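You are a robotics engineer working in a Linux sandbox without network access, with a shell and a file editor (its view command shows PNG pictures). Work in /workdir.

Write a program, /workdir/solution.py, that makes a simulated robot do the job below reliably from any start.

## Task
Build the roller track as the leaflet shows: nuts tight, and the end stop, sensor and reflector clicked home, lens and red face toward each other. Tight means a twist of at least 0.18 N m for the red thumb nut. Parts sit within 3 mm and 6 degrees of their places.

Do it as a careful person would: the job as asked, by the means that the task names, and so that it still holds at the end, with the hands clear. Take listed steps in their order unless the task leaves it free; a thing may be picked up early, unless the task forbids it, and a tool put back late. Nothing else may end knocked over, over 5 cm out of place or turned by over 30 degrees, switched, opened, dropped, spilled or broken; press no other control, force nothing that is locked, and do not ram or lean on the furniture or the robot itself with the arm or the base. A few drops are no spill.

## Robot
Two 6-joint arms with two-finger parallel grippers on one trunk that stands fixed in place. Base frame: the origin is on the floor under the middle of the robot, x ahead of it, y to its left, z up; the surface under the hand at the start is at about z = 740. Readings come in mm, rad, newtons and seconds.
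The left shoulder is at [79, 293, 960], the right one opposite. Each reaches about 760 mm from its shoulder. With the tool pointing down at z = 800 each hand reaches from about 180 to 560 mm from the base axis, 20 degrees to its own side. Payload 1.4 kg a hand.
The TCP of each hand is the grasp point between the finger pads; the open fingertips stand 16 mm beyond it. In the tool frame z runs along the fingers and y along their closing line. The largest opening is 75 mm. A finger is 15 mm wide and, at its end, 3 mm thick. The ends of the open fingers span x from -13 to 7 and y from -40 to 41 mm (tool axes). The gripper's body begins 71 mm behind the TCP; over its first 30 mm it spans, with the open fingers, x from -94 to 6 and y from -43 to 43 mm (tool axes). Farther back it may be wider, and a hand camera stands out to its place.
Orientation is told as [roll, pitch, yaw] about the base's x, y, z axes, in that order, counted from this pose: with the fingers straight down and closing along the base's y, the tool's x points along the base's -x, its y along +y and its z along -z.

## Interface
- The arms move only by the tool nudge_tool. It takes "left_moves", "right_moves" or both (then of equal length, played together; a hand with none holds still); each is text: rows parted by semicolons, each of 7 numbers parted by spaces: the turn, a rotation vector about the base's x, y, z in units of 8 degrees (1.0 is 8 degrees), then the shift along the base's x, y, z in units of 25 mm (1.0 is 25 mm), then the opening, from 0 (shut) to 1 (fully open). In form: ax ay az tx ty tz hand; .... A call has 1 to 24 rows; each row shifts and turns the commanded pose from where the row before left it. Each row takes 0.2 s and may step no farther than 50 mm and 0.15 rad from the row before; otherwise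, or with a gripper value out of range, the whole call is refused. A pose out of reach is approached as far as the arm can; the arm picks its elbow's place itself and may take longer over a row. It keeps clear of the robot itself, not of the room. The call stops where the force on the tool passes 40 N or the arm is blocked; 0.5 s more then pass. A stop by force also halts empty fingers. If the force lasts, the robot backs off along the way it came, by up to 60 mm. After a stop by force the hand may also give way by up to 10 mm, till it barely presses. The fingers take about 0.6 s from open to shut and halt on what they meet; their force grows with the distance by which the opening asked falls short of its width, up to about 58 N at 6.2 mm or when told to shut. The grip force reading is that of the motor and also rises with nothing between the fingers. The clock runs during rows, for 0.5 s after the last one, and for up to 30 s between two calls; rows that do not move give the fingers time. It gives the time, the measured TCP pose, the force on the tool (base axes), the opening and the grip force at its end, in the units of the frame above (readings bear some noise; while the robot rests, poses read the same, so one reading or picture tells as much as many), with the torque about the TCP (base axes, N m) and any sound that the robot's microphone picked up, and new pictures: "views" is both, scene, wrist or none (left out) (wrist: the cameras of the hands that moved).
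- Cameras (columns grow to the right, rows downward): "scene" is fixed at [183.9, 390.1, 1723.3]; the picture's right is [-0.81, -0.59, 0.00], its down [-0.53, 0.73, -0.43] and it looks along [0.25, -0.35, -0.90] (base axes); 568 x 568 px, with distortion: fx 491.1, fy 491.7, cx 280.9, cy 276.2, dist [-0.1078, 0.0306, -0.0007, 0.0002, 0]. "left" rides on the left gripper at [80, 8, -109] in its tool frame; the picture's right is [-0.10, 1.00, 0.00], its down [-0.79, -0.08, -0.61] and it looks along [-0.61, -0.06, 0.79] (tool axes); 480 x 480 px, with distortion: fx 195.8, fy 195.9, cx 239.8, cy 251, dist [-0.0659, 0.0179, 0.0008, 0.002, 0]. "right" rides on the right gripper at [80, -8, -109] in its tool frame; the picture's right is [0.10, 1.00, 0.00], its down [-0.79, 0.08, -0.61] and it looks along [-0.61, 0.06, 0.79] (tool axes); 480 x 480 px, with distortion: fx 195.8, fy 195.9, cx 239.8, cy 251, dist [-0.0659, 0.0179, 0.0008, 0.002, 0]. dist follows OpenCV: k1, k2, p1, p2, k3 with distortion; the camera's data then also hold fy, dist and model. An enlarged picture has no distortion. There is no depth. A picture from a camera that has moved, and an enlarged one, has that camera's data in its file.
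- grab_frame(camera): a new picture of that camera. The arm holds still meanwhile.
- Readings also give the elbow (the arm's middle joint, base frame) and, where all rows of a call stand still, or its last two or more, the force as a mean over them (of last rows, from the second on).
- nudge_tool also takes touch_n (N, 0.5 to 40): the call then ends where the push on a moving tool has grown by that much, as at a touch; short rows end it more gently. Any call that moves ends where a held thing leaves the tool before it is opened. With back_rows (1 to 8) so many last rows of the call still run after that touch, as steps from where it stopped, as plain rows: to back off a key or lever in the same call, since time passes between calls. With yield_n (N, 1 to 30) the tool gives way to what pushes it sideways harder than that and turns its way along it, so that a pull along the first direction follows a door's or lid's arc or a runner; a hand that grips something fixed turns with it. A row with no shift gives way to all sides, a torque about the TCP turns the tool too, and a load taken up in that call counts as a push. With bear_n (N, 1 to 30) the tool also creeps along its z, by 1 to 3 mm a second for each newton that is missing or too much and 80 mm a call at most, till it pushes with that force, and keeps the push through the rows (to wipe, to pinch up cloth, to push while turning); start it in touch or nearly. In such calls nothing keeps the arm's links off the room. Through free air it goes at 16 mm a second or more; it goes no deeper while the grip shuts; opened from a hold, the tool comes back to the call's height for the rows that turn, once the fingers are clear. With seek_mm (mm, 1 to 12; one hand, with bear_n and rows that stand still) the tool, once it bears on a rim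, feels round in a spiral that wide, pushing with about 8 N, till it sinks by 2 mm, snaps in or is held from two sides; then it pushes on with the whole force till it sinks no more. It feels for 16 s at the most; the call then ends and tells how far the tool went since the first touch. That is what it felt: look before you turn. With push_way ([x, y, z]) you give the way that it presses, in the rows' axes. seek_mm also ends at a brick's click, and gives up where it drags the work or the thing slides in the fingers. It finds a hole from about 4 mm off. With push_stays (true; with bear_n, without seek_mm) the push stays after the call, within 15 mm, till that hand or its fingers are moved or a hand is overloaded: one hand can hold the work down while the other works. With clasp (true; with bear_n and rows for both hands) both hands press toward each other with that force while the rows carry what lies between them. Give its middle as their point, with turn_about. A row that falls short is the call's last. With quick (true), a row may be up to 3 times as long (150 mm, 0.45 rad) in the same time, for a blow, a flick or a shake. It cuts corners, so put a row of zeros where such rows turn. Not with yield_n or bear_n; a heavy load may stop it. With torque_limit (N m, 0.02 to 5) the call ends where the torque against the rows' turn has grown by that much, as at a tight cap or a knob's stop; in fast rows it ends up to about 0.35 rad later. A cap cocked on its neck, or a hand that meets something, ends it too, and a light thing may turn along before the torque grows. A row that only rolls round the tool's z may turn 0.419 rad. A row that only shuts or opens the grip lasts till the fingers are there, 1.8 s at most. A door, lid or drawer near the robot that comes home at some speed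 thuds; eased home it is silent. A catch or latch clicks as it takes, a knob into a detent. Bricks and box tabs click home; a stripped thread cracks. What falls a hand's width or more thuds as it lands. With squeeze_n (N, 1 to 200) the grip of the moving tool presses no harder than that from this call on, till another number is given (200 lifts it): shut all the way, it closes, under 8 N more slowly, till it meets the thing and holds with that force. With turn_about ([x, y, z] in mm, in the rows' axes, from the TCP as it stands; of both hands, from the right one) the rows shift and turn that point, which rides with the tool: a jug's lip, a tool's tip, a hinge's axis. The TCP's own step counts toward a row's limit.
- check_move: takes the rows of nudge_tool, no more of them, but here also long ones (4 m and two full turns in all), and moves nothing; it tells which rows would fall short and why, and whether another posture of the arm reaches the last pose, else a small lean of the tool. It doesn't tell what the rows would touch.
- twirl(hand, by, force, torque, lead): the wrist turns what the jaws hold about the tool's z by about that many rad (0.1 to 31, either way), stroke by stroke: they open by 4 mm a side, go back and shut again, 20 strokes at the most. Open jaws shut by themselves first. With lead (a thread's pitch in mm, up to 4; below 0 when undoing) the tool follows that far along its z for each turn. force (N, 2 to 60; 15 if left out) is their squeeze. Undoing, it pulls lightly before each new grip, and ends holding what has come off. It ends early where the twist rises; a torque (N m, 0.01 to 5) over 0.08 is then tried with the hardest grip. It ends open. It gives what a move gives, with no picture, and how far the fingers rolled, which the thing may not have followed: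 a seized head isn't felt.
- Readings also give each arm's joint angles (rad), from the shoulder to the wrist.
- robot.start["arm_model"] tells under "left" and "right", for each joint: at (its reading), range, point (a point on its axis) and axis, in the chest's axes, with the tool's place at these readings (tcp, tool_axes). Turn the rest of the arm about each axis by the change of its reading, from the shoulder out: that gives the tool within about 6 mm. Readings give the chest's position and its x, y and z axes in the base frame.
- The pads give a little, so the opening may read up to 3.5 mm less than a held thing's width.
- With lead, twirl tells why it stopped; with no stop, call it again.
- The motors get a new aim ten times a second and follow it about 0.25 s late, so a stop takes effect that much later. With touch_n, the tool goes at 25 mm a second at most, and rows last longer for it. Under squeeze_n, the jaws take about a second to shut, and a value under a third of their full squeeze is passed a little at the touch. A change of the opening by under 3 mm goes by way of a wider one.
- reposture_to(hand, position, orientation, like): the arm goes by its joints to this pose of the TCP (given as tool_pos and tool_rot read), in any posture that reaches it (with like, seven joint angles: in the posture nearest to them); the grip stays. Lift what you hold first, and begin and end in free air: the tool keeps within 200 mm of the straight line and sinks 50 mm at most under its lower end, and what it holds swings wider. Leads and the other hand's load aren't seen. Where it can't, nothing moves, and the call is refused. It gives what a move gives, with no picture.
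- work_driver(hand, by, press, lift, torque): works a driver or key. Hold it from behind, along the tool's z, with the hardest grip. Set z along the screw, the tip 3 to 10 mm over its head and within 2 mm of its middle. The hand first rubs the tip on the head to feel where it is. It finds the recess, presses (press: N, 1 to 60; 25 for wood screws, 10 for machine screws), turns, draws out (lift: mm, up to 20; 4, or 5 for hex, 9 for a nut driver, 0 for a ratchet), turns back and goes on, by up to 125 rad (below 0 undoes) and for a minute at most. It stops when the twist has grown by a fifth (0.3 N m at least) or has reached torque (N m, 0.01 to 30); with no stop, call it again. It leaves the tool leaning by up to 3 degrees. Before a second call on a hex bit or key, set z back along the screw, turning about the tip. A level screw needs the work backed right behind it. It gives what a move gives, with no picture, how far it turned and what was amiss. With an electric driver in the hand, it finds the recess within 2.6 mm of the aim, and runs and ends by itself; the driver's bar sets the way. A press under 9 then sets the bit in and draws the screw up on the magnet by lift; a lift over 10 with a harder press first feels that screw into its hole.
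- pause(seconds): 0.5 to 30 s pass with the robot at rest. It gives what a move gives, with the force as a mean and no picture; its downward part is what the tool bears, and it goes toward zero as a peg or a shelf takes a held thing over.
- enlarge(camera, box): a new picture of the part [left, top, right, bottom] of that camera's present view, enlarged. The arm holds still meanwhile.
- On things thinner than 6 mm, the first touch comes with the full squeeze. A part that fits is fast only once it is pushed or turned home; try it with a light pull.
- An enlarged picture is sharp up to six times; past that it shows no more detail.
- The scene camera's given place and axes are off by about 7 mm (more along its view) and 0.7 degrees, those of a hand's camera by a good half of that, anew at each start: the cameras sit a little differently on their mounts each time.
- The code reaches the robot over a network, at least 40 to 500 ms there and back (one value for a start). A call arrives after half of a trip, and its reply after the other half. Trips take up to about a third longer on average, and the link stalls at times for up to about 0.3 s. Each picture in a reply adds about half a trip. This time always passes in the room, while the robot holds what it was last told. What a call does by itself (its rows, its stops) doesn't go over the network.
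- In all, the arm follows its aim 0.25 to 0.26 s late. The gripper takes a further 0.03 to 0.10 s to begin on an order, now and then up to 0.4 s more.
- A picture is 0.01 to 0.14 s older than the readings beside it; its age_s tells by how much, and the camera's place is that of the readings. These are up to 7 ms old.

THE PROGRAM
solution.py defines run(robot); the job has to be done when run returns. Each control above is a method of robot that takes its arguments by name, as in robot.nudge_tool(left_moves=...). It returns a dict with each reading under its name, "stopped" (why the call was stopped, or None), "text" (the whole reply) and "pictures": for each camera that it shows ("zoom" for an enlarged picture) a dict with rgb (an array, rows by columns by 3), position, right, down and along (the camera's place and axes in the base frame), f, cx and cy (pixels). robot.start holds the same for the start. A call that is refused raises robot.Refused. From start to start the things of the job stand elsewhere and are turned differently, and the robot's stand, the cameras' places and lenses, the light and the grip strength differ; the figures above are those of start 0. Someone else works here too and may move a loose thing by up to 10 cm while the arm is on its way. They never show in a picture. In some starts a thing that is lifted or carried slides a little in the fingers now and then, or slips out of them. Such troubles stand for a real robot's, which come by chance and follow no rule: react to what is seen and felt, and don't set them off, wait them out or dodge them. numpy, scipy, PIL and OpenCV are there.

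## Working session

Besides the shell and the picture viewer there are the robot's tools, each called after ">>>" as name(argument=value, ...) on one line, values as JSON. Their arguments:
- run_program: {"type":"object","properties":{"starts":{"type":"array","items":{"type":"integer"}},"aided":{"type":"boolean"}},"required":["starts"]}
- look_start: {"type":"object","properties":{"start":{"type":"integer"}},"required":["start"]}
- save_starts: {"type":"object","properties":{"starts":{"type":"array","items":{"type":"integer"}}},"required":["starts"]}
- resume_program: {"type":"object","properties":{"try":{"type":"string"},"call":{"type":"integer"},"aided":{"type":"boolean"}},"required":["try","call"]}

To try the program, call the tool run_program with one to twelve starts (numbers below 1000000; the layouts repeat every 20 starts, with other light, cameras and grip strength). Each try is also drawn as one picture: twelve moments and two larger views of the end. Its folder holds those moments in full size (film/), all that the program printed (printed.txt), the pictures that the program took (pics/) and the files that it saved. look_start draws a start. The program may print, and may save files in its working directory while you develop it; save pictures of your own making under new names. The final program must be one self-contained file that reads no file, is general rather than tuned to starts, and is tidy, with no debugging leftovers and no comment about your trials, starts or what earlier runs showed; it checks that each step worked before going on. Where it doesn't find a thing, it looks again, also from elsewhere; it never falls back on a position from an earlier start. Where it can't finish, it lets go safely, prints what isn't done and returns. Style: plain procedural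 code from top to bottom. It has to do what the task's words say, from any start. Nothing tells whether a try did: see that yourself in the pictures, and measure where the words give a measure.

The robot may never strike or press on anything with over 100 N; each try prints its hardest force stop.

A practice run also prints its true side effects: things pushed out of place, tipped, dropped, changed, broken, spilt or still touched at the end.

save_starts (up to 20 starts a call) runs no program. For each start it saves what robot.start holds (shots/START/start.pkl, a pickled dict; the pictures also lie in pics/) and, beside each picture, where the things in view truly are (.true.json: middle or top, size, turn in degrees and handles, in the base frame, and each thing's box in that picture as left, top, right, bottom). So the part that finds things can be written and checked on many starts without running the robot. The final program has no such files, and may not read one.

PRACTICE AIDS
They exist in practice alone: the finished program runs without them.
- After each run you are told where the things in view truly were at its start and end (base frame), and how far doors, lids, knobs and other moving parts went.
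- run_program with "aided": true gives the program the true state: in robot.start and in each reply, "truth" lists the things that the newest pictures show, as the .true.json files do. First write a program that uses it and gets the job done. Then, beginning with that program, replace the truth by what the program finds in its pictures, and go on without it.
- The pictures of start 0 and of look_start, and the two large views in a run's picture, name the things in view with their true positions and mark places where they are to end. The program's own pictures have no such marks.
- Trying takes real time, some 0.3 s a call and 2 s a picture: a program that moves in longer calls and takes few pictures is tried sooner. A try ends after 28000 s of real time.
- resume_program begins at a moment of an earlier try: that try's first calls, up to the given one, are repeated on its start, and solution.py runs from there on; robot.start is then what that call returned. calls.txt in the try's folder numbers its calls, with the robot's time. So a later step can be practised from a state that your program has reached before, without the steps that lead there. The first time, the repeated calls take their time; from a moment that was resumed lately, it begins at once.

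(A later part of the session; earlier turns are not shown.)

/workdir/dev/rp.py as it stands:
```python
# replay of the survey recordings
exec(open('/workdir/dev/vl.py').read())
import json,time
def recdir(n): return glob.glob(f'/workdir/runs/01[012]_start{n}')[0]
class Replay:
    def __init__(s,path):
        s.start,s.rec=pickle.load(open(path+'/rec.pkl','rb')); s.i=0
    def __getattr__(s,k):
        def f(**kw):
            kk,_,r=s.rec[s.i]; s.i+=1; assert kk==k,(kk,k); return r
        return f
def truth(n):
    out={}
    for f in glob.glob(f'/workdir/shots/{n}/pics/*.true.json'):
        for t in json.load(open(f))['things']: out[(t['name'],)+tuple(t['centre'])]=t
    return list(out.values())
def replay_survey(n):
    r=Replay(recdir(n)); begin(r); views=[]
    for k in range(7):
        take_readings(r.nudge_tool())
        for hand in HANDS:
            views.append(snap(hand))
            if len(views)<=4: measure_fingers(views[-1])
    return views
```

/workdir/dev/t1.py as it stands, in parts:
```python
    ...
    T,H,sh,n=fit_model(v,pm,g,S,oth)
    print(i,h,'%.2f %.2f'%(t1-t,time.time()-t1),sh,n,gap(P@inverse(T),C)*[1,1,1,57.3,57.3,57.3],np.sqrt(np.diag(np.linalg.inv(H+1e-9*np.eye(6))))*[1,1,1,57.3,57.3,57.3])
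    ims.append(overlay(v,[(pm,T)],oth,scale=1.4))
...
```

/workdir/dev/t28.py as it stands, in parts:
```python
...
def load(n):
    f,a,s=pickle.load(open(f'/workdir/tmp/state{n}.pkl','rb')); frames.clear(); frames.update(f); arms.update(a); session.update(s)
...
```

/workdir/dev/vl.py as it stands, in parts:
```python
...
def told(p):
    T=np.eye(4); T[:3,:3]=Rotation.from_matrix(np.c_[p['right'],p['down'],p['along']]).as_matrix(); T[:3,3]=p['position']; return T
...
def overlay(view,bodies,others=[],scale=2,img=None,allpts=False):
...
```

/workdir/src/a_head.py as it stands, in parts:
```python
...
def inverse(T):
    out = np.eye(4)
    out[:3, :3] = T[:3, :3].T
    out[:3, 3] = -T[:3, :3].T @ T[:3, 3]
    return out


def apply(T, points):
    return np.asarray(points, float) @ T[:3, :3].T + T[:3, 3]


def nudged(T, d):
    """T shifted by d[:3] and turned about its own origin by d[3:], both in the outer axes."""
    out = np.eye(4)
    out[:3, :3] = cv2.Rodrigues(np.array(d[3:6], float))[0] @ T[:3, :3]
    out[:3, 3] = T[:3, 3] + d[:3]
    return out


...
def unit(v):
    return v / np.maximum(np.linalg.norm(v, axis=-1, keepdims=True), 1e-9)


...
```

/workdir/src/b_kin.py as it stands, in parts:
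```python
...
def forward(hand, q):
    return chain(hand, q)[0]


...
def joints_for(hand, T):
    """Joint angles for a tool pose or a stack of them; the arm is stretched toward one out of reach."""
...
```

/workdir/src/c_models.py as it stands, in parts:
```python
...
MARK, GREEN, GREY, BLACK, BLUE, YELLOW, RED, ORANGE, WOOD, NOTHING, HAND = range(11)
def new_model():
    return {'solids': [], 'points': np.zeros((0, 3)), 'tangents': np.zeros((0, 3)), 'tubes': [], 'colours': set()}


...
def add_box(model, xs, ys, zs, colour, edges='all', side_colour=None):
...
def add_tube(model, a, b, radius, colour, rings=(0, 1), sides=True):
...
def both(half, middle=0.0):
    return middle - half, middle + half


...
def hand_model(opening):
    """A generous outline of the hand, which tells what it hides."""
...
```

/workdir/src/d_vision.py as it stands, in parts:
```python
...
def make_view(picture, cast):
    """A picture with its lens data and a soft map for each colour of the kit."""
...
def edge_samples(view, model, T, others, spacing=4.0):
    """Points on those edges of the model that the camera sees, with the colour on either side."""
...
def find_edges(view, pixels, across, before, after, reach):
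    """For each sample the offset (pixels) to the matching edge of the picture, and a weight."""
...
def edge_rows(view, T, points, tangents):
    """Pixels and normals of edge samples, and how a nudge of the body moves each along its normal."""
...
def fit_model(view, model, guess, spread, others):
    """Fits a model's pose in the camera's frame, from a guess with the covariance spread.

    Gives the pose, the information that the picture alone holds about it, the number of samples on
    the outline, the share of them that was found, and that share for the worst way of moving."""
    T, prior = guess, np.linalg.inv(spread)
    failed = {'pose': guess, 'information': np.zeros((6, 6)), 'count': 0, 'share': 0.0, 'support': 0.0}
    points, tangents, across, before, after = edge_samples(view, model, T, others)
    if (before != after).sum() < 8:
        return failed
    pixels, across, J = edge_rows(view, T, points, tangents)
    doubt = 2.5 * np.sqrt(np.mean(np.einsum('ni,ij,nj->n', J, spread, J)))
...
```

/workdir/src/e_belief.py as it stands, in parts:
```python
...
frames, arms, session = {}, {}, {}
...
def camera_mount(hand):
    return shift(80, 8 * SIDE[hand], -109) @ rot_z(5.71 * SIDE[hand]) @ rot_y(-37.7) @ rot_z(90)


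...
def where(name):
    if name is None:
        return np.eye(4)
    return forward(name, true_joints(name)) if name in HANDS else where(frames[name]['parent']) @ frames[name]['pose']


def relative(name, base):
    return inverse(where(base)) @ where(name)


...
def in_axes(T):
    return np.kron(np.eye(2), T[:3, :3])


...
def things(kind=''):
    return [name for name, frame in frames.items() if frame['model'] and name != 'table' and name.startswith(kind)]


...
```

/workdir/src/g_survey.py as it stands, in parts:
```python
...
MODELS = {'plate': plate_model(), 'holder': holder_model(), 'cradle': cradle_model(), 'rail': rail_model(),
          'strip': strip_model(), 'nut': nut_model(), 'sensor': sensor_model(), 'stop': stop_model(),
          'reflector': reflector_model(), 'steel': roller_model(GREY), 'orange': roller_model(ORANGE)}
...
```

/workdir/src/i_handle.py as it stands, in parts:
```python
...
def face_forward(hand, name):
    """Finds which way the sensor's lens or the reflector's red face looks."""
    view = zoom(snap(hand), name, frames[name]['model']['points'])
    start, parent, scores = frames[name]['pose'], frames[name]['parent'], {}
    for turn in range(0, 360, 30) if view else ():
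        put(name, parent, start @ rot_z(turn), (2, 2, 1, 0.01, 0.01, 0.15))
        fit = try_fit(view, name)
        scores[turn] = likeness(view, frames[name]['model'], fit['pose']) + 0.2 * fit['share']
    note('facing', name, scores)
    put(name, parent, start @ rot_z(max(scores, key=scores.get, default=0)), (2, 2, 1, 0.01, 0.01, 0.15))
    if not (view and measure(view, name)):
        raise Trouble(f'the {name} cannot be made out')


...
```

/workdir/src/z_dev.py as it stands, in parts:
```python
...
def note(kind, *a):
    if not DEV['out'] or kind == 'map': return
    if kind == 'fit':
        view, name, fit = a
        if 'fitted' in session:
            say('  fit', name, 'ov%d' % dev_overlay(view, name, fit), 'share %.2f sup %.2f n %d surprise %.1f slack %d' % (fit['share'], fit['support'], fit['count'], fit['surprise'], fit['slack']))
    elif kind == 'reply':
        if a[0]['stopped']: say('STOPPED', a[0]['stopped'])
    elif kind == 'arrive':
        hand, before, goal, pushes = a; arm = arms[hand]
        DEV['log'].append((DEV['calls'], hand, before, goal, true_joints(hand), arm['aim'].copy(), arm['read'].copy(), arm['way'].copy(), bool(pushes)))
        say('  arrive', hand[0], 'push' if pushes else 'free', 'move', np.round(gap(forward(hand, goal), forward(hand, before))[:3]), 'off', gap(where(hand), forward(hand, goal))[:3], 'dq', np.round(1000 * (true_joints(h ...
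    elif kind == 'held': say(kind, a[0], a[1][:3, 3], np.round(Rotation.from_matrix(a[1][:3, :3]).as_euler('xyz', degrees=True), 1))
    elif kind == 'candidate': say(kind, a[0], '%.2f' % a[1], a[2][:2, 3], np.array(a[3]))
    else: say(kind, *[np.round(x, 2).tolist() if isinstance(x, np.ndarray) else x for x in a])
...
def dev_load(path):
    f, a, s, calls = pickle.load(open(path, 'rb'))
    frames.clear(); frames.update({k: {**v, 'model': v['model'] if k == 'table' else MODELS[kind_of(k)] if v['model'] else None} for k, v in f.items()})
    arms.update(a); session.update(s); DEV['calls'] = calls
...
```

View /workdir/start0/pics/000_scene.png

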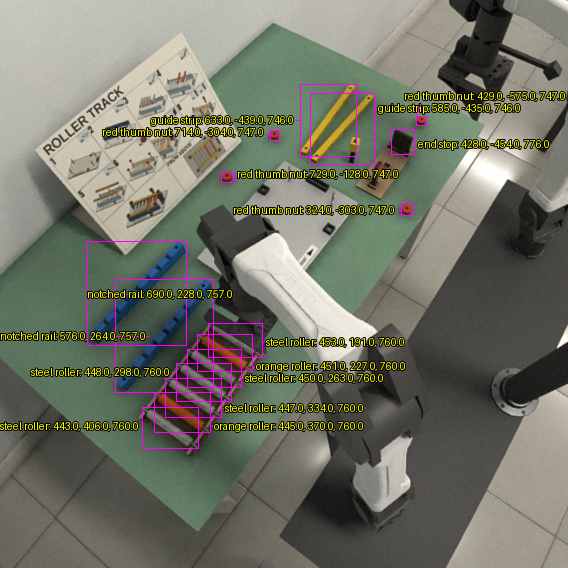

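```bash
cd /workdir && grep -n -e ' fit ' runs/014_start12/log.txt | awk '$2==194 || $2==204|| $2==298 || $2==192' | head; cat dev/t30.py | head -60; ls runs/014_start12/pics | head -20; cat dev/mont.py; cat dev/vl.py | head -60
```

```text
238: 192  321.7   fit plate ov38 share 0.97 sup 0.38 n 142 surprise 1.0 slack 0
239: 192  321.7   fit rail 1 ov38 share 0.98 sup 0.98 n 57 surprise 0.0 slack 0
243: 194  324.6   fit plate ov39 share 0.99 sup 0.47 n 138 surprise 1.0 slack 0
244: 194  324.6   fit rail 1 ov39 share 0.98 sup 0.98 n 57 surprise 0.0 slack 0
263: 204  338.8   fit plate ov42 share 0.97 sup 0.45 n 138 surprise 0.2 slack 0
264: 204  338.8   fit rail 1 ov42 share 0.98 sup 0.98 n 57 surprise 0.0 slack 0
433: 298  481.5   fit plate ov66 share 0.97 sup 0.86 n 125 surprise 0.3 slack 0
434: 298  481.5   fit rail 1 ov66 share 0.98 sup 0.83 n 59 surprise 1.4 slack 0
exec(open('/workdir/dev/rp.py').read())
def loadpic(run,fn):
    p=json.load(open(f'{run}/pics/{fn}.json')); p['rgb']=cv2.imread(f'{run}/pics/{fn}.png')[...,::-1].copy(); return p
def cam_of(hand,p):
    T=told(p)@inverse(camera_mount(hand)); q=joints_for(hand,T)
    return forward(hand,q+arms[hand]['offsets'])@frames[hand+' camera']['pose'],forward(hand,q+arms[hand]['offsets'])
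if __name__=='__main__':
  run='/workdir/runs/013_start0'; dev_load(run+'/ck/137.pkl'); ims=[]
  for fn,hand,w in (('122_left','left',16),('130_left','left',26),('136_right','right',28),('139_right','right',28)):
    p=loadpic(run,fn); v=make_view(p,session['casts'][hand]); C,T=cam_of(hand,p); iC=inverse(C)
    P=iC@where('plate'); R=P@shift(-5,0,12)
    oth=[(hand_model(w),iC@T),(frames['table']['model'],iC@where('table'))]
    if fn=='122_left': R=iC@T@shift(-30.94,0.04,27.34)@rot_y(180)
    S=np.diag(np.square([6,6,6,.02,.02,.02]))
    P2,H,s,n=fit_model(v,MODELS['plate'],P,S,oth+[(MODELS['rail'],R)])
    R2,H,s2,n2=fit_model(v,MODELS['rail'],P2@inverse(P)@R,np.diag(np.square([8,8,8,.01,.01,.01])),oth+[(MODELS['plate'],P2)])
    print(fn,'plate',s,n,gap(C@P2,where('plate')),'rail',s2,n2,(inverse(P2)@R2)[:3,3],yaw_of(inverse(P2)@R2))
    ims.append(overlay(v,[(MODELS['plate'],P2),(MODELS['rail'],R2)],oth))
  tile(ims,2,'/workdir/tmp/m.png')
000_left.json
000_left.png
000_right.json
000_right.png
000_scene.json
000_scene.png
002_left.json
002_left.png
003_right.json
003_right.png
006_left.json
006_left.png
007_right.json
007_right.png
009_left.json
009_left.png
010_right.json
010_right.png
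013_left.json
013_left.png
import sys
from PIL import Image, ImageDraw
out,cols,size=sys.argv[1],int(sys.argv[2]),int(sys.argv[3]); fs=sys.argv[4:]
rows=(len(fs)+cols-1)//cols
im=Image.new('RGB',(cols*size,rows*size))
for i,f in enumerate(fs):
    a=Image.open(f).convert('RGB'); s=size/max(a.size); a=a.resize((int(a.size[0]*s),int(a.size[1]*s)),Image.LANCZOS)
    ImageDraw.Draw(a).text((3,3),'/'.join(f.split('/')[-3::2])[-34:],fill=(255,255,0))
    im.paste(a,((i%cols)*size,(i//cols)*size))
im.save(out)
import glob,pickle,sys,os
_src=''.join(open(f).read() for f in sorted(glob.glob('/workdir/src/[a-z]_*.py')))
exec(compile(_src,'src','exec'))
np.set_printoptions(precision=2,suppress=True,linewidth=200)
def told(p):
    T=np.eye(4); T[:3,:3]=Rotation.from_matrix(np.c_[p['right'],p['down'],p['along']]).as_matrix(); T[:3,3]=p['position']; return T
def readpose(r,h):
    T=np.eye(4); T[:3,:3]=Rotation.from_euler('xyz',r[h+'_tool_rot']).as_matrix()@TOOL_DOWN[:3,:3]; T[:3,3]=r[h+'_tool_pos']; return T
def readq(r,h): return joints_for(h,readpose(r,h),np.array(r[h+'_joint angles'])[[0,1,3,4,5,6]])[0]
def overlay(view,bodies,others=[],scale=2,img=None,allpts=False):
    im=cv2.resize(view['rgb'].astype(np.uint8)[...,::-1],None,fx=scale,fy=scale,interpolation=cv2.INTER_CUBIC) if img is None else img
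    for i,(m,T) in enumerate(bodies):
        if allpts:
            px=project(view,apply(T,m['points'])); col=[(255,0,255)]*len(px)
        else:
            pts,tan,ac,b,a=edge_samples(view,m,T,[x for j,x in enumerate(bodies) if j!=i]+others)
            if not len(pts): continue
            px,ac,J=edge_rows(view,T,pts,tan); f,w=find_edges(view,px,ac,b,a,2)
            col=[(0,255,0) if (ww>0.3 and abs(ff)<.6) else (0,255,255) if ww>0.3 and abs(ff)<1.2 else (255,0,255) if aa!=bb else (255,200,100) for ff,ww,aa,bb in zip(f,w,a,b)]
        for p,c in zip(px,col):
            x,y=np.round((p+.5)*scale-.5).astype(int)
            if 0<=x<im.shape[1] and 0<=y<im.shape[0]: im[y:y+2,x:x+2]=c
    return im
def tile(ims,cols,path):
    h,w=ims[0].shape[:2]; ims=[cv2.resize(i,(w,h)) for i in ims]; ims+= [np.zeros_like(ims[0])]*(-len(ims)%cols)
    cv2.imwrite(path,np.vstack([np.hstack(ims[i:i+cols]) for i in range(0,len(ims),cols)]))
```

```bash
cd /workdir && python dev/mont.py tmp/m.png 2 720 runs/014_start12/ov/0038.jpg runs/014_start12/ov/0066.jpg
```

```text
(no output)
```

View /workdir/tmp/m.png

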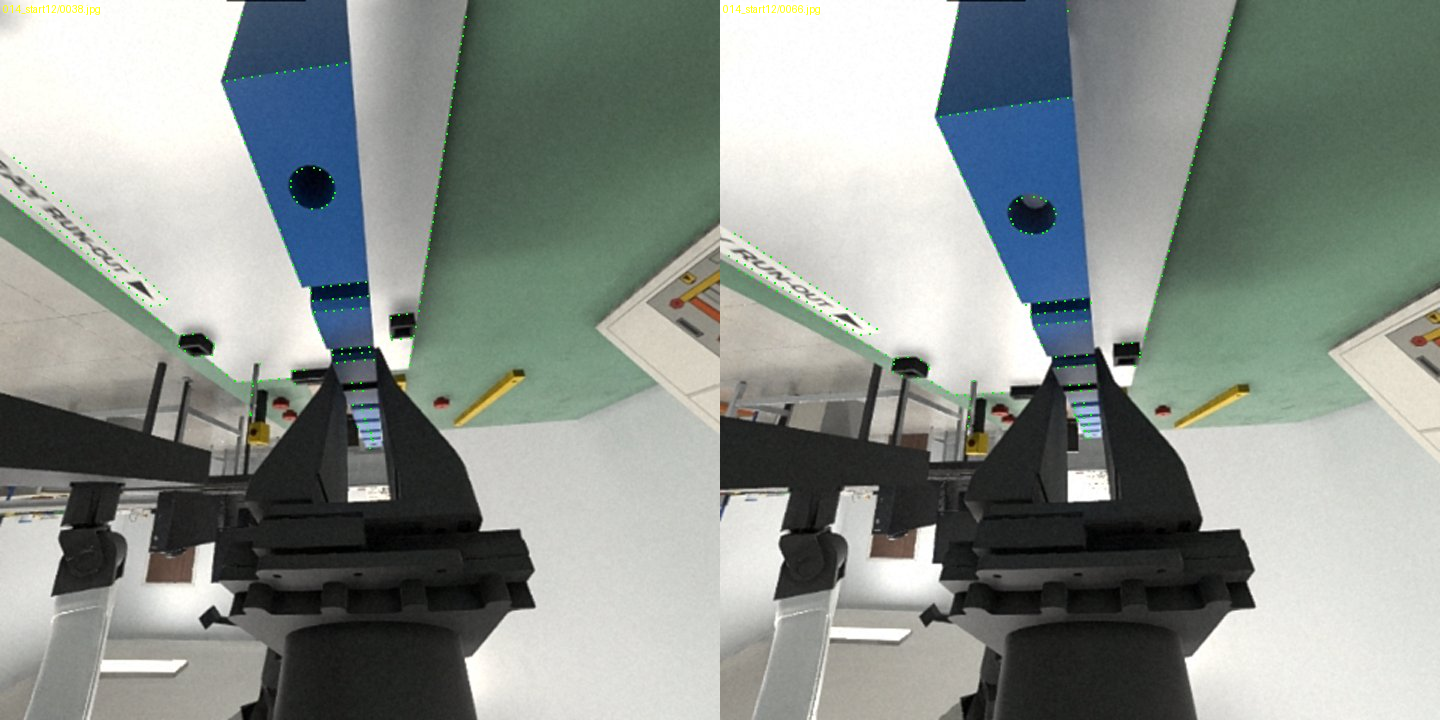

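```bash
cd /workdir && grep -e sought -e pressed -e lifted runs/014_start0/log.txt | cut -c1-200; python - <<'E'
import json,glob
for f in sorted(glob.glob('/workdir/shots/3/pics/*.true.json'))[:3]:
    d=json.load(open(f))
    L=d if isinstance(d,list) else d.get('things',d)
    for t in L:
        if 'plate' in str(t): print(f,t)
E
cat runs/014_start0/calls.txt | sed -n '1,6p;60,70p' | cut -c1-200; ls runs/014_start0/pics | tail -60 | grep png | tr '\n' ' '; ls runs/014_start0/ov | tail -1; ls runs/013_start0/pics | grep zoom.png | tr '\n' ' '
```

```text
 138  198.0 pressed [[-0.76, -1.03, 46.12], [-0.76, -0.46, 45.51]]
 140  201.1 lifted [[-1.17, -1.89, 71.21], [-1.17, -1.41, 70.7]]
 153  216.6 pressed [[-1.07, -0.67, 43.12], [-1.06, -0.82, 45.28]]
 155  219.7 lifted [[-2.24, -1.98, 68.46], [-2.21, -2.3, 72.27]]
 168  235.8 pressed [[-1.08, -1.17, 46.18], [-1.08, -0.72, 46.33]]
 170  238.7 lifted [[-1.02, -1.48, 69.31], [-1.02, -1.07, 69.88]]
 186  257.7 pressed [[-0.98, -1.05, 44.55], [-0.98, -0.78, 45.7]]
 188  260.9 lifted [[0.14, 0.12, 72.23], [0.14, 0.31, 71.98]]
 211  288.4 pressed [[-0.06, -1.1, 46.22], [-0.06, -0.92, 46.48]]
 213  291.4 lifted [[0.12, -1.44, 70.92], [0.12, -0.98, 70.58]]
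 221  301.3 pressed [[-0.92, -0.9, 40.5], [-0.9, -0.7, 43.29]]
 223  304.6 lifted [[-1.68, -2.23, 66.43], [-1.64, -2.03, 70.61]]
 231  314.2 pressed [[-0.81, -1.21, 58.09], [-0.81, -0.96, 57.22]]
 233  321.8 sought [[2.64, -1.09, 1.56], [2.65, -0.85, 0.08]] [0.2, 0.8, 1.1]
 236  327.9 lifted [[-2.9, -6.64, 60.4], [-2.87, -6.5, 64.01]]
 259  355.7 pressed [[-1.01, -1.05, 46.36], [-1.01, -0.04, 47.21]]
 261  358.8 lifted [[0.93, 1.7, 74.74], [0.93, 2.45, 73.77]]
1 2.7 s nudge_tool
2 3.0 s grab_frame
3 3.5 s grab_frame
4 7.3 s nudge_tool
5 7.6 s grab_frame
6 8.2 s grab_frame
60 97.1 s nudge_tool
61 99.4 s nudge_tool
62 99.7 s grab_frame
63 105.4 s nudge_tool
64 105.8 s grab_frame
65 107.4 s nudge_tool
66 108.7 s nudge_tool
67 109.9 s nudge_tool
68 111.1 s nudge_tool
69 112.4 s nudge_tool
70 113.7 s nudge_tool
180_left.png 182_left.png 189_left.png 194_left.png 196_left.png 198_left.png 205_left.png 211_left.png 214_left.png 216_left.png 218_left.png 225_left.png 230_left.png 236_left.png 241_left.png 243_left.png 245_left.png 252_left.png 254_left.png 256_left.png 263_left.png 265_left.png 267_left.png 271_left.png 277_left.png 282_left.png 288_left.png 293_left.png 295_left.png 297_left.png 0058.jpg
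093_zoom.png 096_zoom.png 099_zoom.png 103_zoom.png 106_zoom.png 110_zoom.png 113_zoom.png 118_zoom.png 123_zoom.png 131_zoom.png 137_zoom.png 141_zoom.png 144_zoom.png 147_zoom.png 150_zoom.png 154_zoom.png 157_zoom.png 161_zoom.png 165_zoom.png 168_zoom.png 171_zoom.png 174_zoom.png 178_zoom.png 181_zoom.png 184_zoom.png 187_zoom.png 191_zoom.png 194_zoom.png 197_zoom.png 200_zoom.png 203_zoom.png 207_zoom.png 210_zoom.png 213_zoom.png 216_zoom.png 220_zoom.png 223_zoom.png 226_zoom.png 229_zoom.png 232_zoom.png 236_zoom.png 239_zoom.png 242_zoom.png 245_zoom.png 248_zoom.png 252_zoom.png 255_zoom.png 258_zoom.png 261_zoom.png 264_zoom.png 268_zoom.png 271_zoom.png 280_zoom.png 283_zoom.png 286_zoom.png 289_zoom.png 293_zoom.png 296_zoom.png 299_zoom.png 303_zoom.png 308_zoom.png 315_zoom.png 339_zoom.png 342_zoom.png 345_zoom.png 348_zoom.png 351_zoom.png 354_zoom.png 358_zoom.png 361_zoom.png 364_zoom.png 368_zoom.png 371_zoom.png 373_zoom.png 375_zoom.png 
```

```bash
cd /workdir && cat > dev/pl.py <<'E'
exec(open('/workdir/dev/rp.py').read())
def picmap(run):
    calls=[(int(l.split()[0]),l.split()[3]) for l in open(run+'/calls.txt') if len(l.split())>3]
    c=[n for n,k in calls if k in('grab_frame','enlarge')]
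    p=[os.path.basename(f)[:-4] for f in sorted(glob.glob(run+'/pics/*.png'),key=lambda f:int(os.path.basename(f).split('_')[0])) if not os.path.basename(f).startswith('000')]
    return dict(zip(c[-len(p):],p))
def loadpic(run,fn):
    p=json.load(open(f'{run}/pics/{fn}.json')); p['rgb']=cv2.imread(f'{run}/pics/{fn}.png')[...,::-1].copy(); return p
def cam_of(hand,p):
    T=told(p)@inverse(camera_mount(hand)); q=joints_for(hand,T)
    return forward(hand,q+arms[hand]['offsets'])@frames[hand+' camera']['pose'],forward(hand,q+arms[hand]['offsets'])
E
cat > dev/t40.py <<'E'
exec(open('/workdir/dev/pl.py').read())
def feat(p):
    x,y,z=p
    if z>24.5 or (abs(abs(x)-125)<4 and abs(abs(y)-62)<4): return 'stud%+d%+d'%(np.sign(x),np.sign(y))
    if abs(x-156)<9 and abs(y)<30: return 'slot'
    if abs(x-64)<11 and abs(abs(y)-94)<11: return 'sock%+d'%np.sign(y)
    if abs(y)>107: return 'edge y%+d'%np.sign(y)
    if abs(x)>169: return 'edge x%+d'%np.sign(x)
    return 'label'
ims=[]
for run,ck,calls in (('014_start0',64,(138,153,211,233)),('014_start12',115,(194,298))):
  run='/workdir/runs/'+run; dev_load(f'{run}/ck/{ck}.pkl'); pm=picmap(run); hand='left'
  for c in calls:
    c=max(k for k in pm if k<=c); p=loadpic(run,pm[c]); v=make_view(p,session['casts'][hand]); C,T=cam_of(hand,p); iC=inverse(C)
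    P=iC@where('plate'); R=iC@T@relative('rail 1',hand)
    oth=[(hand_model(16),iC@T),(frames['table']['model'],iC@where('table'))]
    for s in (3,1,.5):
      R=fit_model(v,MODELS['rail'],R,np.diag(np.square([s,s,s,.01*s,.01*s,.01*s])),oth+[(MODELS['plate'],P)])['pose']
      f=fit_model(v,MODELS['plate'],P,np.diag(np.square([2*s,2*s,2*s,.005*s,.005*s,.005*s])),oth+[(MODELS['rail'],R)]); P=f['pose']
    rel=inverse(P)@R
    print(c,'share %.2f'%f['share'],apply(rel,[(-125,0,0),(125,0,0)]).round(2).tolist(),'sig',np.sqrt(np.diag(np.linalg.inv(in_axes(P).T@f['information']@in_axes(P)))).round(3))
    pts,tan,ac,b,a=edge_samples(v,MODELS['plate'],P,oth+[(MODELS['rail'],R)],2)
    px,ac,J=edge_rows(v,P,pts,tan); fo,w=find_edges(v,px,ac,b,a,2)
    names=np.array([feat(q) for q in pts]); sgn=np.where(b==GREY,1,np.where(a==GREY,-1,0))
    print('   ',' '.join('%s:%d:%.2f'%(n,(m:=(names==n)&(w>.3)&(sgn!=0)).sum(),(fo*sgn)[m].mean() if m.any() else 0) for n in sorted(set(names))))
    if c in(233,194,298): ims.append(overlay(v,[(MODELS['plate'],P),(MODELS['rail'],R)],oth,3)[:900])
cv2.imwrite('/workdir/tmp/m.png',ims[0])
E
python dev/t40.py
```

```text
138 share 0.98 [[123.91, 60.93, 58.36], [-126.09, 61.45, 57.55]] sig [0.45 0.1  0.17 0.   0.   0.  ]
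    edge x+1:11:0.37 edge y+1:102:0.01 edge y-1:0:0.00 label:0:0.00 slot:4:0.05 sock+1:13:0.05 sock-1:17:0.03 stud+1-1:4:-0.07
153 share 0.98 [[123.99, 61.31, 55.1], [-126.0, 61.1, 57.39]] sig [0.46 0.1  0.17 0.   0.   0.  ]
    edge x+1:10:0.44 edge y+1:102:-0.01 edge y-1:0:0.00 label:0:0.00 slot:2:0.15 sock+1:10:0.02 sock-1:16:0.04 stud+1-1:4:-0.28
211 share 0.96 [[124.69, 60.97, 58.3], [-125.31, 61.23, 58.26]] sig [0.47 0.1  0.17 0.   0.   0.  ]
    edge x+1:11:0.37 edge y+1:102:-0.02 edge y-1:0:0.00 label:0:0.00 slot:4:0.11 sock+1:14:0.03 sock-1:16:0.08 stud+1-1:5:-0.12
233 share 0.91 [[128.58, 59.9, 14.28], [-121.38, 61.72, 10.6]] sig [0.26 0.12 0.14 0.   0.   0.  ]
    edge x+1:3:0.84 edge y+1:100:0.00 edge y-1:0:0.00 label:0:0.00 sock+1:0:0.00 sock-1:15:-0.33 stud+1+1:2:-1.37 stud+1-1:2:-0.55 stud-1+1:50:-0.28
194 share 0.99 [[123.18, 62.31, 58.36], [-126.82, 60.98, 58.84]] sig [0.47 0.1  0.19 0.   0.   0.  ]
    edge x+1:15:0.01 edge y+1:103:0.01 edge y-1:81:-0.05 label:0:0.00 slot:2:0.10 sock+1:15:0.04 sock-1:15:0.18 stud+1-1:14:-0.04
298 share 0.98 [[122.98, 61.78, 40.16], [-127.02, 61.3, 41.13]] sig [0.51 0.12 0.18 0.   0.   0.  ]
    edge x+1:15:0.56 edge y+1:100:-0.01 edge y-1:72:-0.13 label:0:0.00 sock+1:11:-0.08 sock-1:16:0.15 stud+1-1:10:0.16
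```

View /workdir/tmp/m.png

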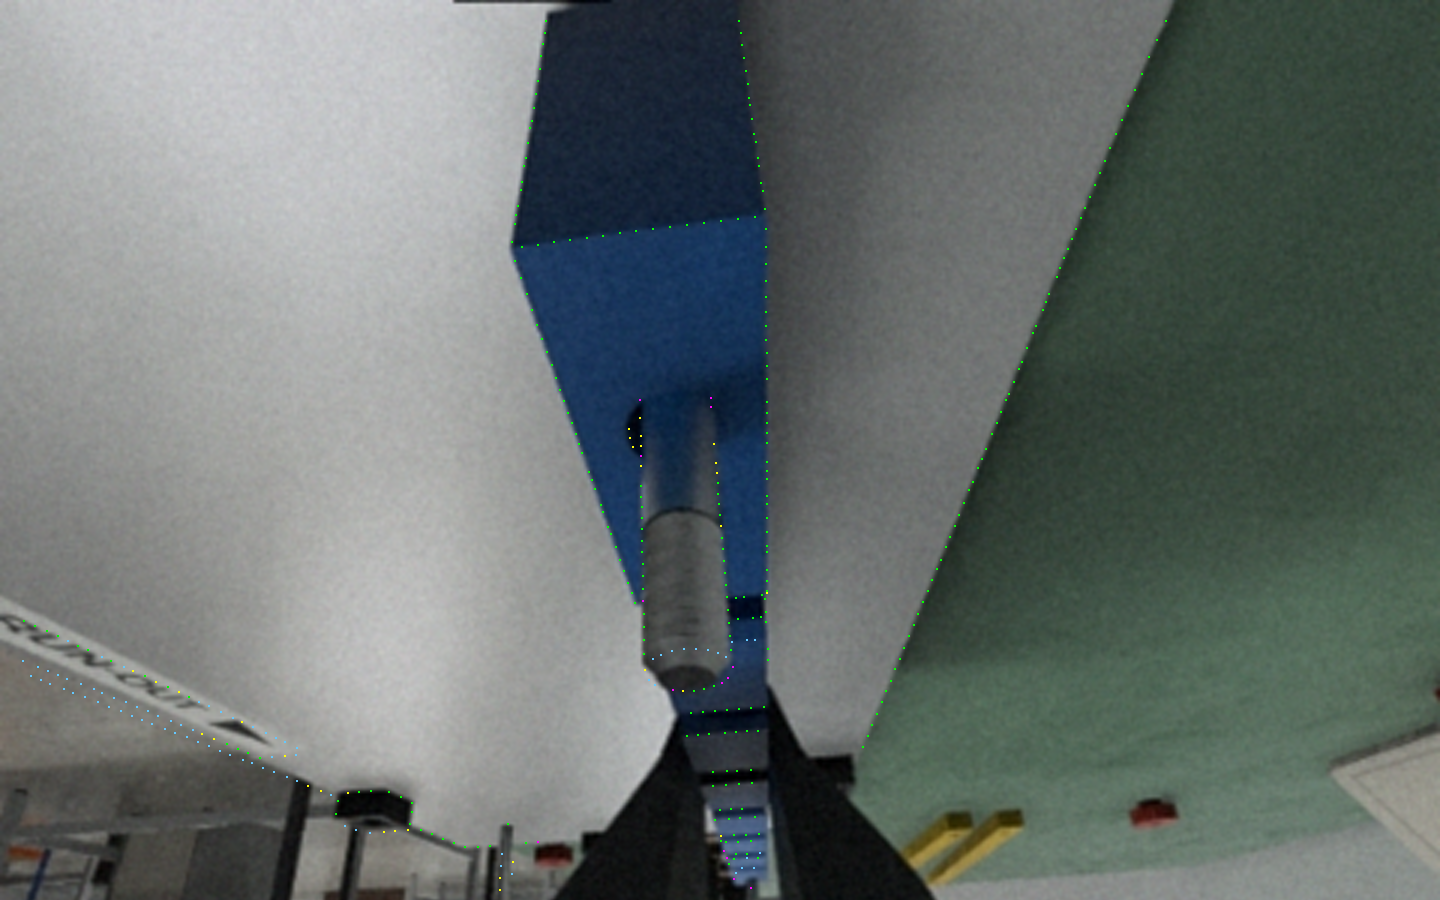

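```bash
cd /workdir && ls runs/013_start0/ck runs/013_start*/ -d; ls runs/013_start0/ck runs/014_start12/ck runs/014_start0/ck; python - <<'E'
import sys; sys.argv=['x']
exec(open('/workdir/dev/pl.py').read())
for run in ('013_start0','014_start0','014_start12'):
    pm=picmap('/workdir/runs/'+run); print(run,{k:v for k,v in pm.items() if k>21})
print(json.load(open('/workdir/runs/013_start0/pics/093_zoom.json')))
E
```

```text
runs/013_start0/
runs/013_start0/ck
runs/013_start12/
runs/013_start0/ck:
137.pkl
21.pkl
243.pkl
73.pkl

runs/014_start0/ck:
21.pkl
52.pkl
64.pkl

runs/014_start12/ck:
104.pkl
115.pkl
21.pkl
013_start0 {23: '028_left', 24: '029_right', 26: '031_left', 27: '032_right', 29: '035_left', 30: '036_right', 33: '040_left', 34: '041_right', 36: '043_left', 37: '044_right', 39: '047_left', 40: '048_right', 42: '050_left', 43: '051_right', 45: '054_left', 46: '055_right', 48: '057_left', 49: '058_right', 51: '061_left', 52: '062_right', 54: '064_left', 55: '065_right', 57: '068_left', 58: '069_right', 60: '071_left', 61: '072_right', 63: '075_left', 64: '076_right', 66: '078_left', 67: '079_right', 72: '086_left', 73: '087_right', 76: '091_left', 77: '093_zoom', 79: '095_left', 80: '096_zoom', 82: '098_left', 83: '099_zoom', 85: '102_left', 86: '103_zoom', 88: '105_left', 89: '106_zoom', 91: '109_left', 92: '110_zoom', 94: '112_left', 95: '113_zoom', 98: '117_left', 99: '118_zoom', 102: '122_left', 103: '123_zoom', 109: '130_left', 110: '131_zoom', 114: '136_right', 115: '137_zoom', 117: '139_right', 118: '141_zoom', 120: '143_right', 121: '144_zoom', 123: '146_right', 124: '147_zoom', 126: '149_right', 127: '150_zoom', 129: '153_right', 130: '154_zoom', 132: '156_right', 133: '157_zoom', 136: '160_right', 137: '161_zoom', 139: '164_right', 140: '165_zoom',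 142: '167_right', 143: '168_zoom', 145: '170_right', 146: '171_zoom', 148: '173_right', 149: '174_zoom', 151: '177_right', 152: '178_zoom', 154: '180_right', 155: '181_zoom', 157: '183_right', 158: '184_zoom', 160: '186_right', 161: '187_zoom', 163: '190_right', 164: '191_zoom', 166: '193_right', 167: '194_zoom', 169: '196_right', 170: '197_zoom', 172: '199_right', 173: '200_zoom', 175: '202_right', 176: '203_zoom', 178: '206_right', 179: '207_zoom', 181: '209_right', 182: '210_zoom', 184: '212_right', 185: '213_zoom', 187: '215_right', 188: '216_zoom', 190: '219_right', 191: '220_zoom', 193: '222_right', 194: '223_zoom', 196: '225_right', 197: '226_zoom', 199: '228_right', 200: '229_zoom', 202: '231_right', 203: '232_zoom', 205: '235_right', 206: '236_zoom', 208: '238_right', 209: '239_zoom', 211: '241_right', 212: '242_zoom', 214: '244_right', 215: '245_zoom', 217: '247_right', 218: '248_zoom', 220: '250_right', 221: '252_zoom', 223: '254_right', 224: '255_zoom', 226: '257_right', 227: '258_zoom', 229: '260_right', 230: '261_zoom', 232: '263_right', 233: '264_zoom', 235: '267_right', 236: '268_zoom', 238: '270_right', 239: '271_zoom', 243: '275_right', 246: '279_left', 247: '280_zoom', 249: '282_left', 250: '283_zoom', 252: '285_left', 253: '286_zoom', 255: '288_left', 256: '289_zoom', 258: '291_left', 259: '293_zoom', 261: '295_left', 262: '296_zoom', 264: '298_left', 265: '299_zoom', 268: '302_left', 269: '303_zoom', 272: '307_left', 273: '308_zoom', 279: '314_left', 280: '315_zoom', 281: '316_left', 283: '319_left', 285: '321_left', 287: '323_left', 289: '325_left', 291: '328_left', 293: '330_left', 295: '332_left', 297: '334_left', 300: '338_right', 301: '339_zoom', 303: '341_right', 304: '342_zoom', 306: '344_right', 307: '345_zoom', 309: '347_right', 310: '348_zoom',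 312: '350_right', 313: '351_zoom', 315: '353_right', 316: '354_zoom', 318: '356_right', 319: '358_zoom', 321: '360_right', 322: '361_zoom', 324: '363_right', 325: '364_zoom', 328: '367_right', 329: '368_zoom', 331: '370_right', 332: '371_zoom', 333: '372_right', 334: '373_zoom', 335: '374_right', 336: '375_zoom'}
014_start0 {23: '028_left', 24: '029_right', 26: '031_left', 27: '032_right', 29: '035_left', 30: '036_right', 33: '040_left', 34: '041_right', 36: '043_left', 37: '044_right', 39: '047_left', 40: '048_right', 42: '051_left', 43: '052_right', 45: '054_left', 46: '055_right', 51: '062_left', 52: '063_right', 56: '068_left', 58: '070_left', 62: '075_left', 64: '078_left', 125: '149_left', 131: '155_left', 136: '161_left', 138: '163_left', 140: '165_left', 146: '172_left', 151: '177_left', 153: '180_left', 155: '182_left', 161: '189_left', 166: '194_left', 168: '196_left', 170: '198_left', 176: '205_left', 181: '211_left', 184: '214_left', 186: '216_left', 188: '218_left', 194: '225_left', 199: '230_left', 204: '236_left', 209: '241_left', 211: '243_left', 213: '245_left', 219: '252_left', 221: '254_left', 223: '256_left', 229: '263_left', 231: '265_left', 233: '267_left', 236: '271_left', 242: '277_left', 247: '282_left', 252: '288_left', 257: '293_left', 259: '295_left', 261: '297_left'}
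014_start12 {24: '032_right', 26: '034_right', 32: '042_right', 35: '046_right', 41: '054_right', 43: '057_right', 45: '059_right', 52: '068_right', 54: '071_right', 60: '078_right', 62: '081_right', 64: '083_right', 68: '088_right', 70: '090_right', 76: '098_right', 78: '100_left', 79: '101_right', 81: '104_left', 82: '105_right', 84: '107_left', 85: '108_right', 88: '112_left', 89: '113_right', 91: '115_left', 92: '116_right', 94: '119_left', 95: '120_right', 97: '122_left', 98: '123_right', 103: '129_left', 104: '130_right', 107: '134_left', 109: '136_left', 113: '140_left', 115: '143_left', 177: '211_left', 183: '218_left', 188: '223_left', 192: '227_left', 194: '230_left', 196: '232_left', 202: '238_left', 204: '240_left', 206: '243_left', 212: '249_left', 215: '252_left', 220: '258_left', 225: '263_left', 227: '265_left', 229: '267_left', 233: '272_left', 238: '277_left', 243: '282_left', 245: '284_left', 247: '287_left', 253: '293_left', 258: '298_left', 263: '303_left', 268: '309_left', 270: '311_left', 272: '314_left', 275: '317_left', 281: '323_left', 286: '328_left', 291: '334_left', 296: '339_left', 298: '341_left', 300: '343_left', 305: '348_left', 311: '355_left', 316: '360_left', 321: '365_left', 323: '367_left', 325: '370_left', 328: '373_left', 333: '378_left', 339: '384_left', 344: '389_left', 349: '395_left', 351: '397_left', 353: '399_left'}
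{'position': [561.3, 152.5, 940.0], 'right': [-0.9855, 0.1686, -0.0173], 'down': [0.1235, 0.7844, 0.6078], 'along': [0.116, 0.5968, -0.7939], 'f': 1004.0, 'cx': 229.1, 'cy': 469.8, 'age_s': 0.031}
```

```bash
cd /workdir && cat > dev/t41.py <<'E'
exec(open('/workdir/dev/pl.py').read())
PAR=dict(L=169.4,W=107.5,sy=62.,sr=2.8,st=70.,tr=1.9,kx=64.,ky=94.,kh=10.1,kt=24.,lx=156.,lhx=8.2,lhy=29.,lt=24.,l0=-110.,l1=10.,m0=-100.7,m1=-82.5,sx=125.)
NAMES=list(PAR)+['bg','bb']
def build(p):
    m=new_model()
    add_box(m,both(p['L']),both(p['W']),(0,12),GREY,edges='top',side_colour=GREEN)
    add_box(m,(p['l0'],p['l1']),(p['m0'],p['m1']),(12,12.1),MARK,edges='top')
    add_box(m,both(p['lhx'],p['lx']),both(p['lhy']),(12,p['lt']),BLACK)
    for s in(-1,1):
        add_box(m,both(p['kh'],p['kx']),both(p['kh'],s*p['ky']),(12,p['kt']),BLACK)
        for x in both(p['sx']):
            add_tube(m,(x,s*p['sy'],12),(x,s*p['sy'],p['st']-1.1),p['sr'],GREY,rings=())
            add_tube(m,(x,s*p['sy'],p['st']-1.1),(x,s*p['sy'],p['st']),p['tr'],MARK,rings=(1,),sides=False)
    return m
def dp(q,p):
    x,y,z=q; D={}; eq=lambda a,b:abs(a-b)<1e-3; sx,sy=np.sign(x),np.sign(y)
    if abs(abs(x)-p['sx'])<4 and abs(abs(y)-p['sy'])<4:
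        r=unit(np.array([x-sx*p['sx'],y-sy*p['sy'],0])); D={'sx':(sx,0,0),'sy':(0,sy,0)}
        if eq(z,p['st']): D.update(tr=r,st=(0,0,1))
        else: D.update(sr=r)
    elif abs(x-p['lx'])<9.5 and abs(y)<31:
        D={'lx':(1,0,0),'lhx':(np.sign(x-p['lx'])*eq(abs(x-p['lx']),p['lhx']),0,0),'lhy':(0,sy*eq(abs(y),p['lhy']),0),'lt':(0,0,eq(z,p['lt']))}
    elif abs(x-p['kx'])<11 and abs(abs(y)-p['ky'])<11:
        D={'kx':(1,0,0),'ky':(0,sy,0),'kh':(np.sign(x-p['kx'])*eq(abs(x-p['kx']),p['kh']),np.sign(y-sy*p['ky'])*eq(abs(abs(y)-p['ky']),p['kh']),0),'kt':(0,0,eq(z,p['kt']))}
    elif eq(abs(y),p['W']): D={'W':(0,sy,0)}
    elif eq(abs(x),p['L']): D={'L':(sx,0,0)}
    else: D={'l0':(eq(x,p['l0']),0,0),'l1':(eq(x,p['l1']),0,0),'m0':(0,eq(y,p['m0']),0),'m1':(0,eq(y,p['m1']),0)}
    return np.array([D.get(n,(0,0,0)) for n in PAR],float)
def collect():
  items=[]
  for run,ck,lo,hi,step,held in (('013_start0',137,136,239,3,'right'),('013_start0',73,72,73,1,None),('013_start0',21,23,30,1,None),('014_start0',21,23,30,1,None),('014_start0',52,51,52,1,None),('014_start0',64,64,231,4,'left'),('014_start12',104,103,104,1,None),('014_start12',21,78,85,1,None),('014_start12',115,115,260,4,'left')):
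    run='/workdir/runs/'+run; dev_load(f'{run}/ck/{ck}.pkl'); pm=picmap(run); k=0
    for c in sorted(pm):
      if not lo<=c<=hi or 'zoom' in pm[c]: continue
      k+=1
      if k%step: continue
      hand=pm[c].split('_')[1]; p=loadpic(run,pm[c]); v=make_view(p,session['casts'][hand]); C,T=cam_of(hand,p); iC=inverse(C)
      P=iC@where('plate'); oth=[(hand_model(16 if held else 26),iC@T),(frames['table']['model'],iC@where('table'))]
      if held:
        R=iC@T@relative(arms[hand]['holds'],hand)
        for s in(2,1): R=fit_model(v,MODELS['rail'],R,np.diag(np.square([s,s,s,.01*s,.01*s,.01*s])),oth+[(MODELS['plate'],P)])['pose']
        oth.append((MODELS['rail'],R))
      else: oth+=[(frames[t]['model'],iC@where(t)) for t in things() if t in('cradle','holder','sensor','stop','reflector')]
      for s in(3,1): f=fit_model(v,MODELS['plate'],P,np.diag(np.square([2*s,2*s,2*s,.005*s,.005*s,.005*s])),oth); P=f['pose']
      vs=[v]
      if 'zoom' in pm.get(c+1,''): vs.append(make_view(loadpic(run,pm[c+1]),session['casts'][hand]))
      print(run[-11:],c,'%.2f %.2f'%(f['share'],f['support']),f['count'],len(vs),flush=True)
      if f['share']>.85: items.append([[{k:x for k,x in u.items()} for u in vs],P,oth])
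  return items
items=collect(); p=dict(PAR); bias=np.zeros(2); n=len(NAMES)
for it in range(5):
    m=build(p); H=np.diag([1/4.]*n); g=np.zeros(n); H[NAMES.index('sx')]=0; H[NAMES.index('sx'),NAMES.index('sx')]=1e6; back=[]; rs=[]
    for item in items:
        vs,P,oth=item; Js,As,rr,ww=[],[],[],[]
        for v in vs:
            pts,tan,ac,b,a=edge_samples(v,m,P,oth,3)
            if len(pts)<5: continue
            px,ac,J=edge_rows(v,P,pts,tan); fo,w=find_edges(v,px,ac,b,a,2 if len(Js)==0 else 3)
            D=np.array([dp(q,p) for q in pts])@P[:3,:3].T
            sg=np.where(b==GREY,1,np.where(a==GREY,-1,0))
            B=np.c_[sg*((b==GREEN)|(a==GREEN)),sg*((b==BLACK)|(a==BLACK))]
            r=fo-B@bias; w=w/(1+(r/(0.8 if not Js else 1.5))**2)**2/0.35**2*min(.5,60/max(w.sum(),1))
            Js.append(J); As.append(np.c_[np.einsum('nkj,nj->nk',D,J[:,:3]),B]); rr.append(r); ww.append(w)
        J,A,r,w=np.vstack(Js),np.vstack(As),np.concatenate(rr),np.concatenate(ww)
        Hp=np.linalg.inv((J.T*w)@J+np.diag([.01]*3+[100]*3)); X=(J.T*w)@A; e=(J.T*w)@r
        H+=(A.T*w)@A-X.T@Hp@X; g+=(A.T*w)@r-X.T@Hp@e; back.append((Hp,X,e)); rs.append(np.sqrt((w*r*r).sum()/w.sum()))
    d=np.linalg.solve(H,g)
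    for item,(Hp,X,e) in zip(items,back): item[1]=nudged(item[1],Hp@(e-X@d))
    for k,nm in enumerate(PAR): p[nm]+=d[k]
    bias+=d[-2:]
    print('rms %.3f'%np.mean(rs),{k:round(x,2) for k,x in p.items()},bias,flush=True)
print(dict(zip(NAMES,np.sqrt(np.diag(np.linalg.inv(H))).round(2))))
E
time python dev/t41.py 2>&1 | sed 's/np.float64//g' | tail -80
```

```text
Traceback (most recent call last):
  File "/workdir/dev/t41.py", line 50, in <module>
    items=collect(); p=dict(PAR); bias=np.zeros(2); n=len(NAMES)
  File "/workdir/dev/t41.py", line 40, in collect
    R=iC@T@relative(arms[hand]['holds'],hand)
           ~~~~~~~~^^^^^^^^^^^^^^^^^^^^^^^^^^
  File "src", line 665, in relative
  File "src", line 661, in where
  File "src", line 655, in true_joints
KeyError: 'backlash'
real	0m0.403s
user	0m0.537s
sys	0m0.032s
```

```bash
cd /workdir && sed -i "s|dev_load(f'{run}/ck/{ck}.pkl'); pm=picmap(run); k=0|dev_load(f'{run}/ck/{ck}.pkl'); [a.setdefault('backlash',BACKLASH) for a in arms.values()]; pm=picmap(run); k=0|" dev/t41.py && time python dev/t41.py 2>&1 | sed 's/np.float64//g' | tail -80
```

```text
/013_start0 142 0.98 0.71 188 2
/013_start0 151 0.99 0.77 153 2
/013_start0 160 0.99 0.73 170 2
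/013_start0 169 1.00 0.64 183 2
/013_start0 178 0.99 0.74 162 2
/013_start0 187 0.99 0.72 175 2
/013_start0 196 0.99 0.70 181 2
/013_start0 205 0.99 0.89 157 2
/013_start0 214 0.98 0.75 166 2
/013_start0 223 0.99 0.82 157 2
/013_start0 232 0.99 0.89 152 2
/013_start0 72 0.93 0.82 219 1
/013_start0 73 0.96 0.88 193 1
/013_start0 23 0.93 0.79 226 1
/013_start0 24 0.97 0.90 204 1
/013_start0 26 0.95 0.83 221 1
/013_start0 27 0.97 0.91 201 1
/013_start0 29 0.94 0.85 177 1
/013_start0 30 0.98 0.96 201 1
/014_start0 23 0.93 0.77 223 1
/014_start0 24 0.97 0.90 204 1
/014_start0 26 0.94 0.83 222 1
/014_start0 27 0.98 0.93 202 1
/014_start0 29 0.93 0.83 181 1
/014_start0 30 0.98 0.93 196 1
/014_start0 51 0.92 0.83 222 1
/014_start0 52 0.98 0.94 204 1
/014_start0 136 0.96 0.22 92 1
/014_start0 151 0.98 0.18 88 1
/014_start0 166 0.99 0.25 89 1
/014_start0 181 1.00 0.28 87 1
/014_start0 194 0.98 0.19 86 1
/014_start0 211 0.96 0.32 82 1
/014_start0 223 0.98 0.27 90 1
014_start12 103 0.94 0.85 219 1
014_start12 104 0.92 0.75 230 1
014_start12 78 0.96 0.90 219 1
014_start12 79 0.97 0.85 206 1
014_start12 81 0.95 0.87 223 1
014_start12 82 0.95 0.85 201 1
014_start12 84 0.95 0.88 199 1
014_start12 85 0.93 0.86 194 1
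014_start12 188 0.97 0.38 144 1
014_start12 202 0.98 0.40 145 1
014_start12 215 0.99 0.43 141 1
014_start12 229 0.98 0.33 149 1
014_start12 245 0.99 0.53 134 1
rms 0.249 {'L': (169.38), 'W': (107.48), 'sy': (62.04), 'sr': (2.68), 'st': (69.81), 'tr': (2.06), 'kx': (64.05), 'ky': (94.02), 'kh': (10.39), 'kt': (24.12), 'lx': (155.99), 'lhx': (8.47), 'lhy': (29.4), 'lt': (23.8), 'l0': (-110.0), 'l1': (10.22), 'm0': (-100.83), 'm1': (-82.63), 'sx': (125.0)} [0.16 0.25]
rms 0.216 {'L': (169.37), 'W': (107.46), 'sy': (62.05), 'sr': (2.63), 'st': (69.59), 'tr': (2.24), 'kx': (64.08), 'ky': (94.01), 'kh': (10.53), 'kt': (24.23), 'lx': (155.97), 'lhx': (8.57), 'lhy': (29.47), 'lt': (23.82), 'l0': (-110.01), 'l1': (10.24), 'm0': (-100.89), 'm1': (-82.67), 'sx': (125.0)} [0.24 0.39]
rms 0.212 {'L': (169.36), 'W': (107.46), 'sy': (62.06), 'sr': (2.6), 'st': (69.43), 'tr': (2.4), 'kx': (64.09), 'ky': (94.0), 'kh': (10.59), 'kt': (24.31), 'lx': (155.97), 'lhx': (8.62), 'lhy': (29.5), 'lt': (23.83), 'l0': (-110.04), 'l1': (10.23), 'm0': (-100.92), 'm1': (-82.69), 'sx': (125.0)} [0.3  0.46]
rms 0.207 {'L': (169.4), 'W': (107.48), 'sy': (62.06), 'sr': (2.59), 'st': (69.3), 'tr': (2.51), 'kx': (64.09), 'ky': (94.01), 'kh': (10.62), 'kt': (24.35), 'lx': (155.98), 'lhx': (8.64), 'lhy': (29.53), 'lt': (23.82), 'l0': (-110.07), 'l1': (10.2), 'm0': (-100.96), 'm1': (-82.72), 'sx': (125.0)} [0.32 0.5 ]
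rms 0.206 {'L': (169.42), 'W': (107.48), 'sy': (62.06), 'sr': (2.57), 'st': (69.2), 'tr': (2.6), 'kx': (64.1), 'ky': (94.02), 'kh': (10.63), 'kt': (24.36), 'lx': (156.01), 'lhx': (8.64), 'lhy': (29.55), 'lt': (23.82), 'l0': (-110.09), 'l1': (10.2), 'm0': (-100.97), 'm1': (-82.73), 'sx': (125.0)} [0.33 0.51]
{'L': (0.06), 'W': (0.07), 'sy': (0.06), 'sr': (0.03), 'st': (0.21), 'tr': (0.13), 'kx': (0.05), 'ky': (0.06), 'kh': (0.04), 'kt': (0.09), 'lx': (0.05), 'lhx': (0.03), 'lhy': (0.04), 'lt': (0.11), 'l0': (0.13), 'l1': (0.12), 'm0': (0.06), 'm1': (0.06), 'sx': (0.0), 'bg': (0.03), 'bb': (0.04)}
real	0m10.336s
user	0m9.889s
sys	0m0.599s
```

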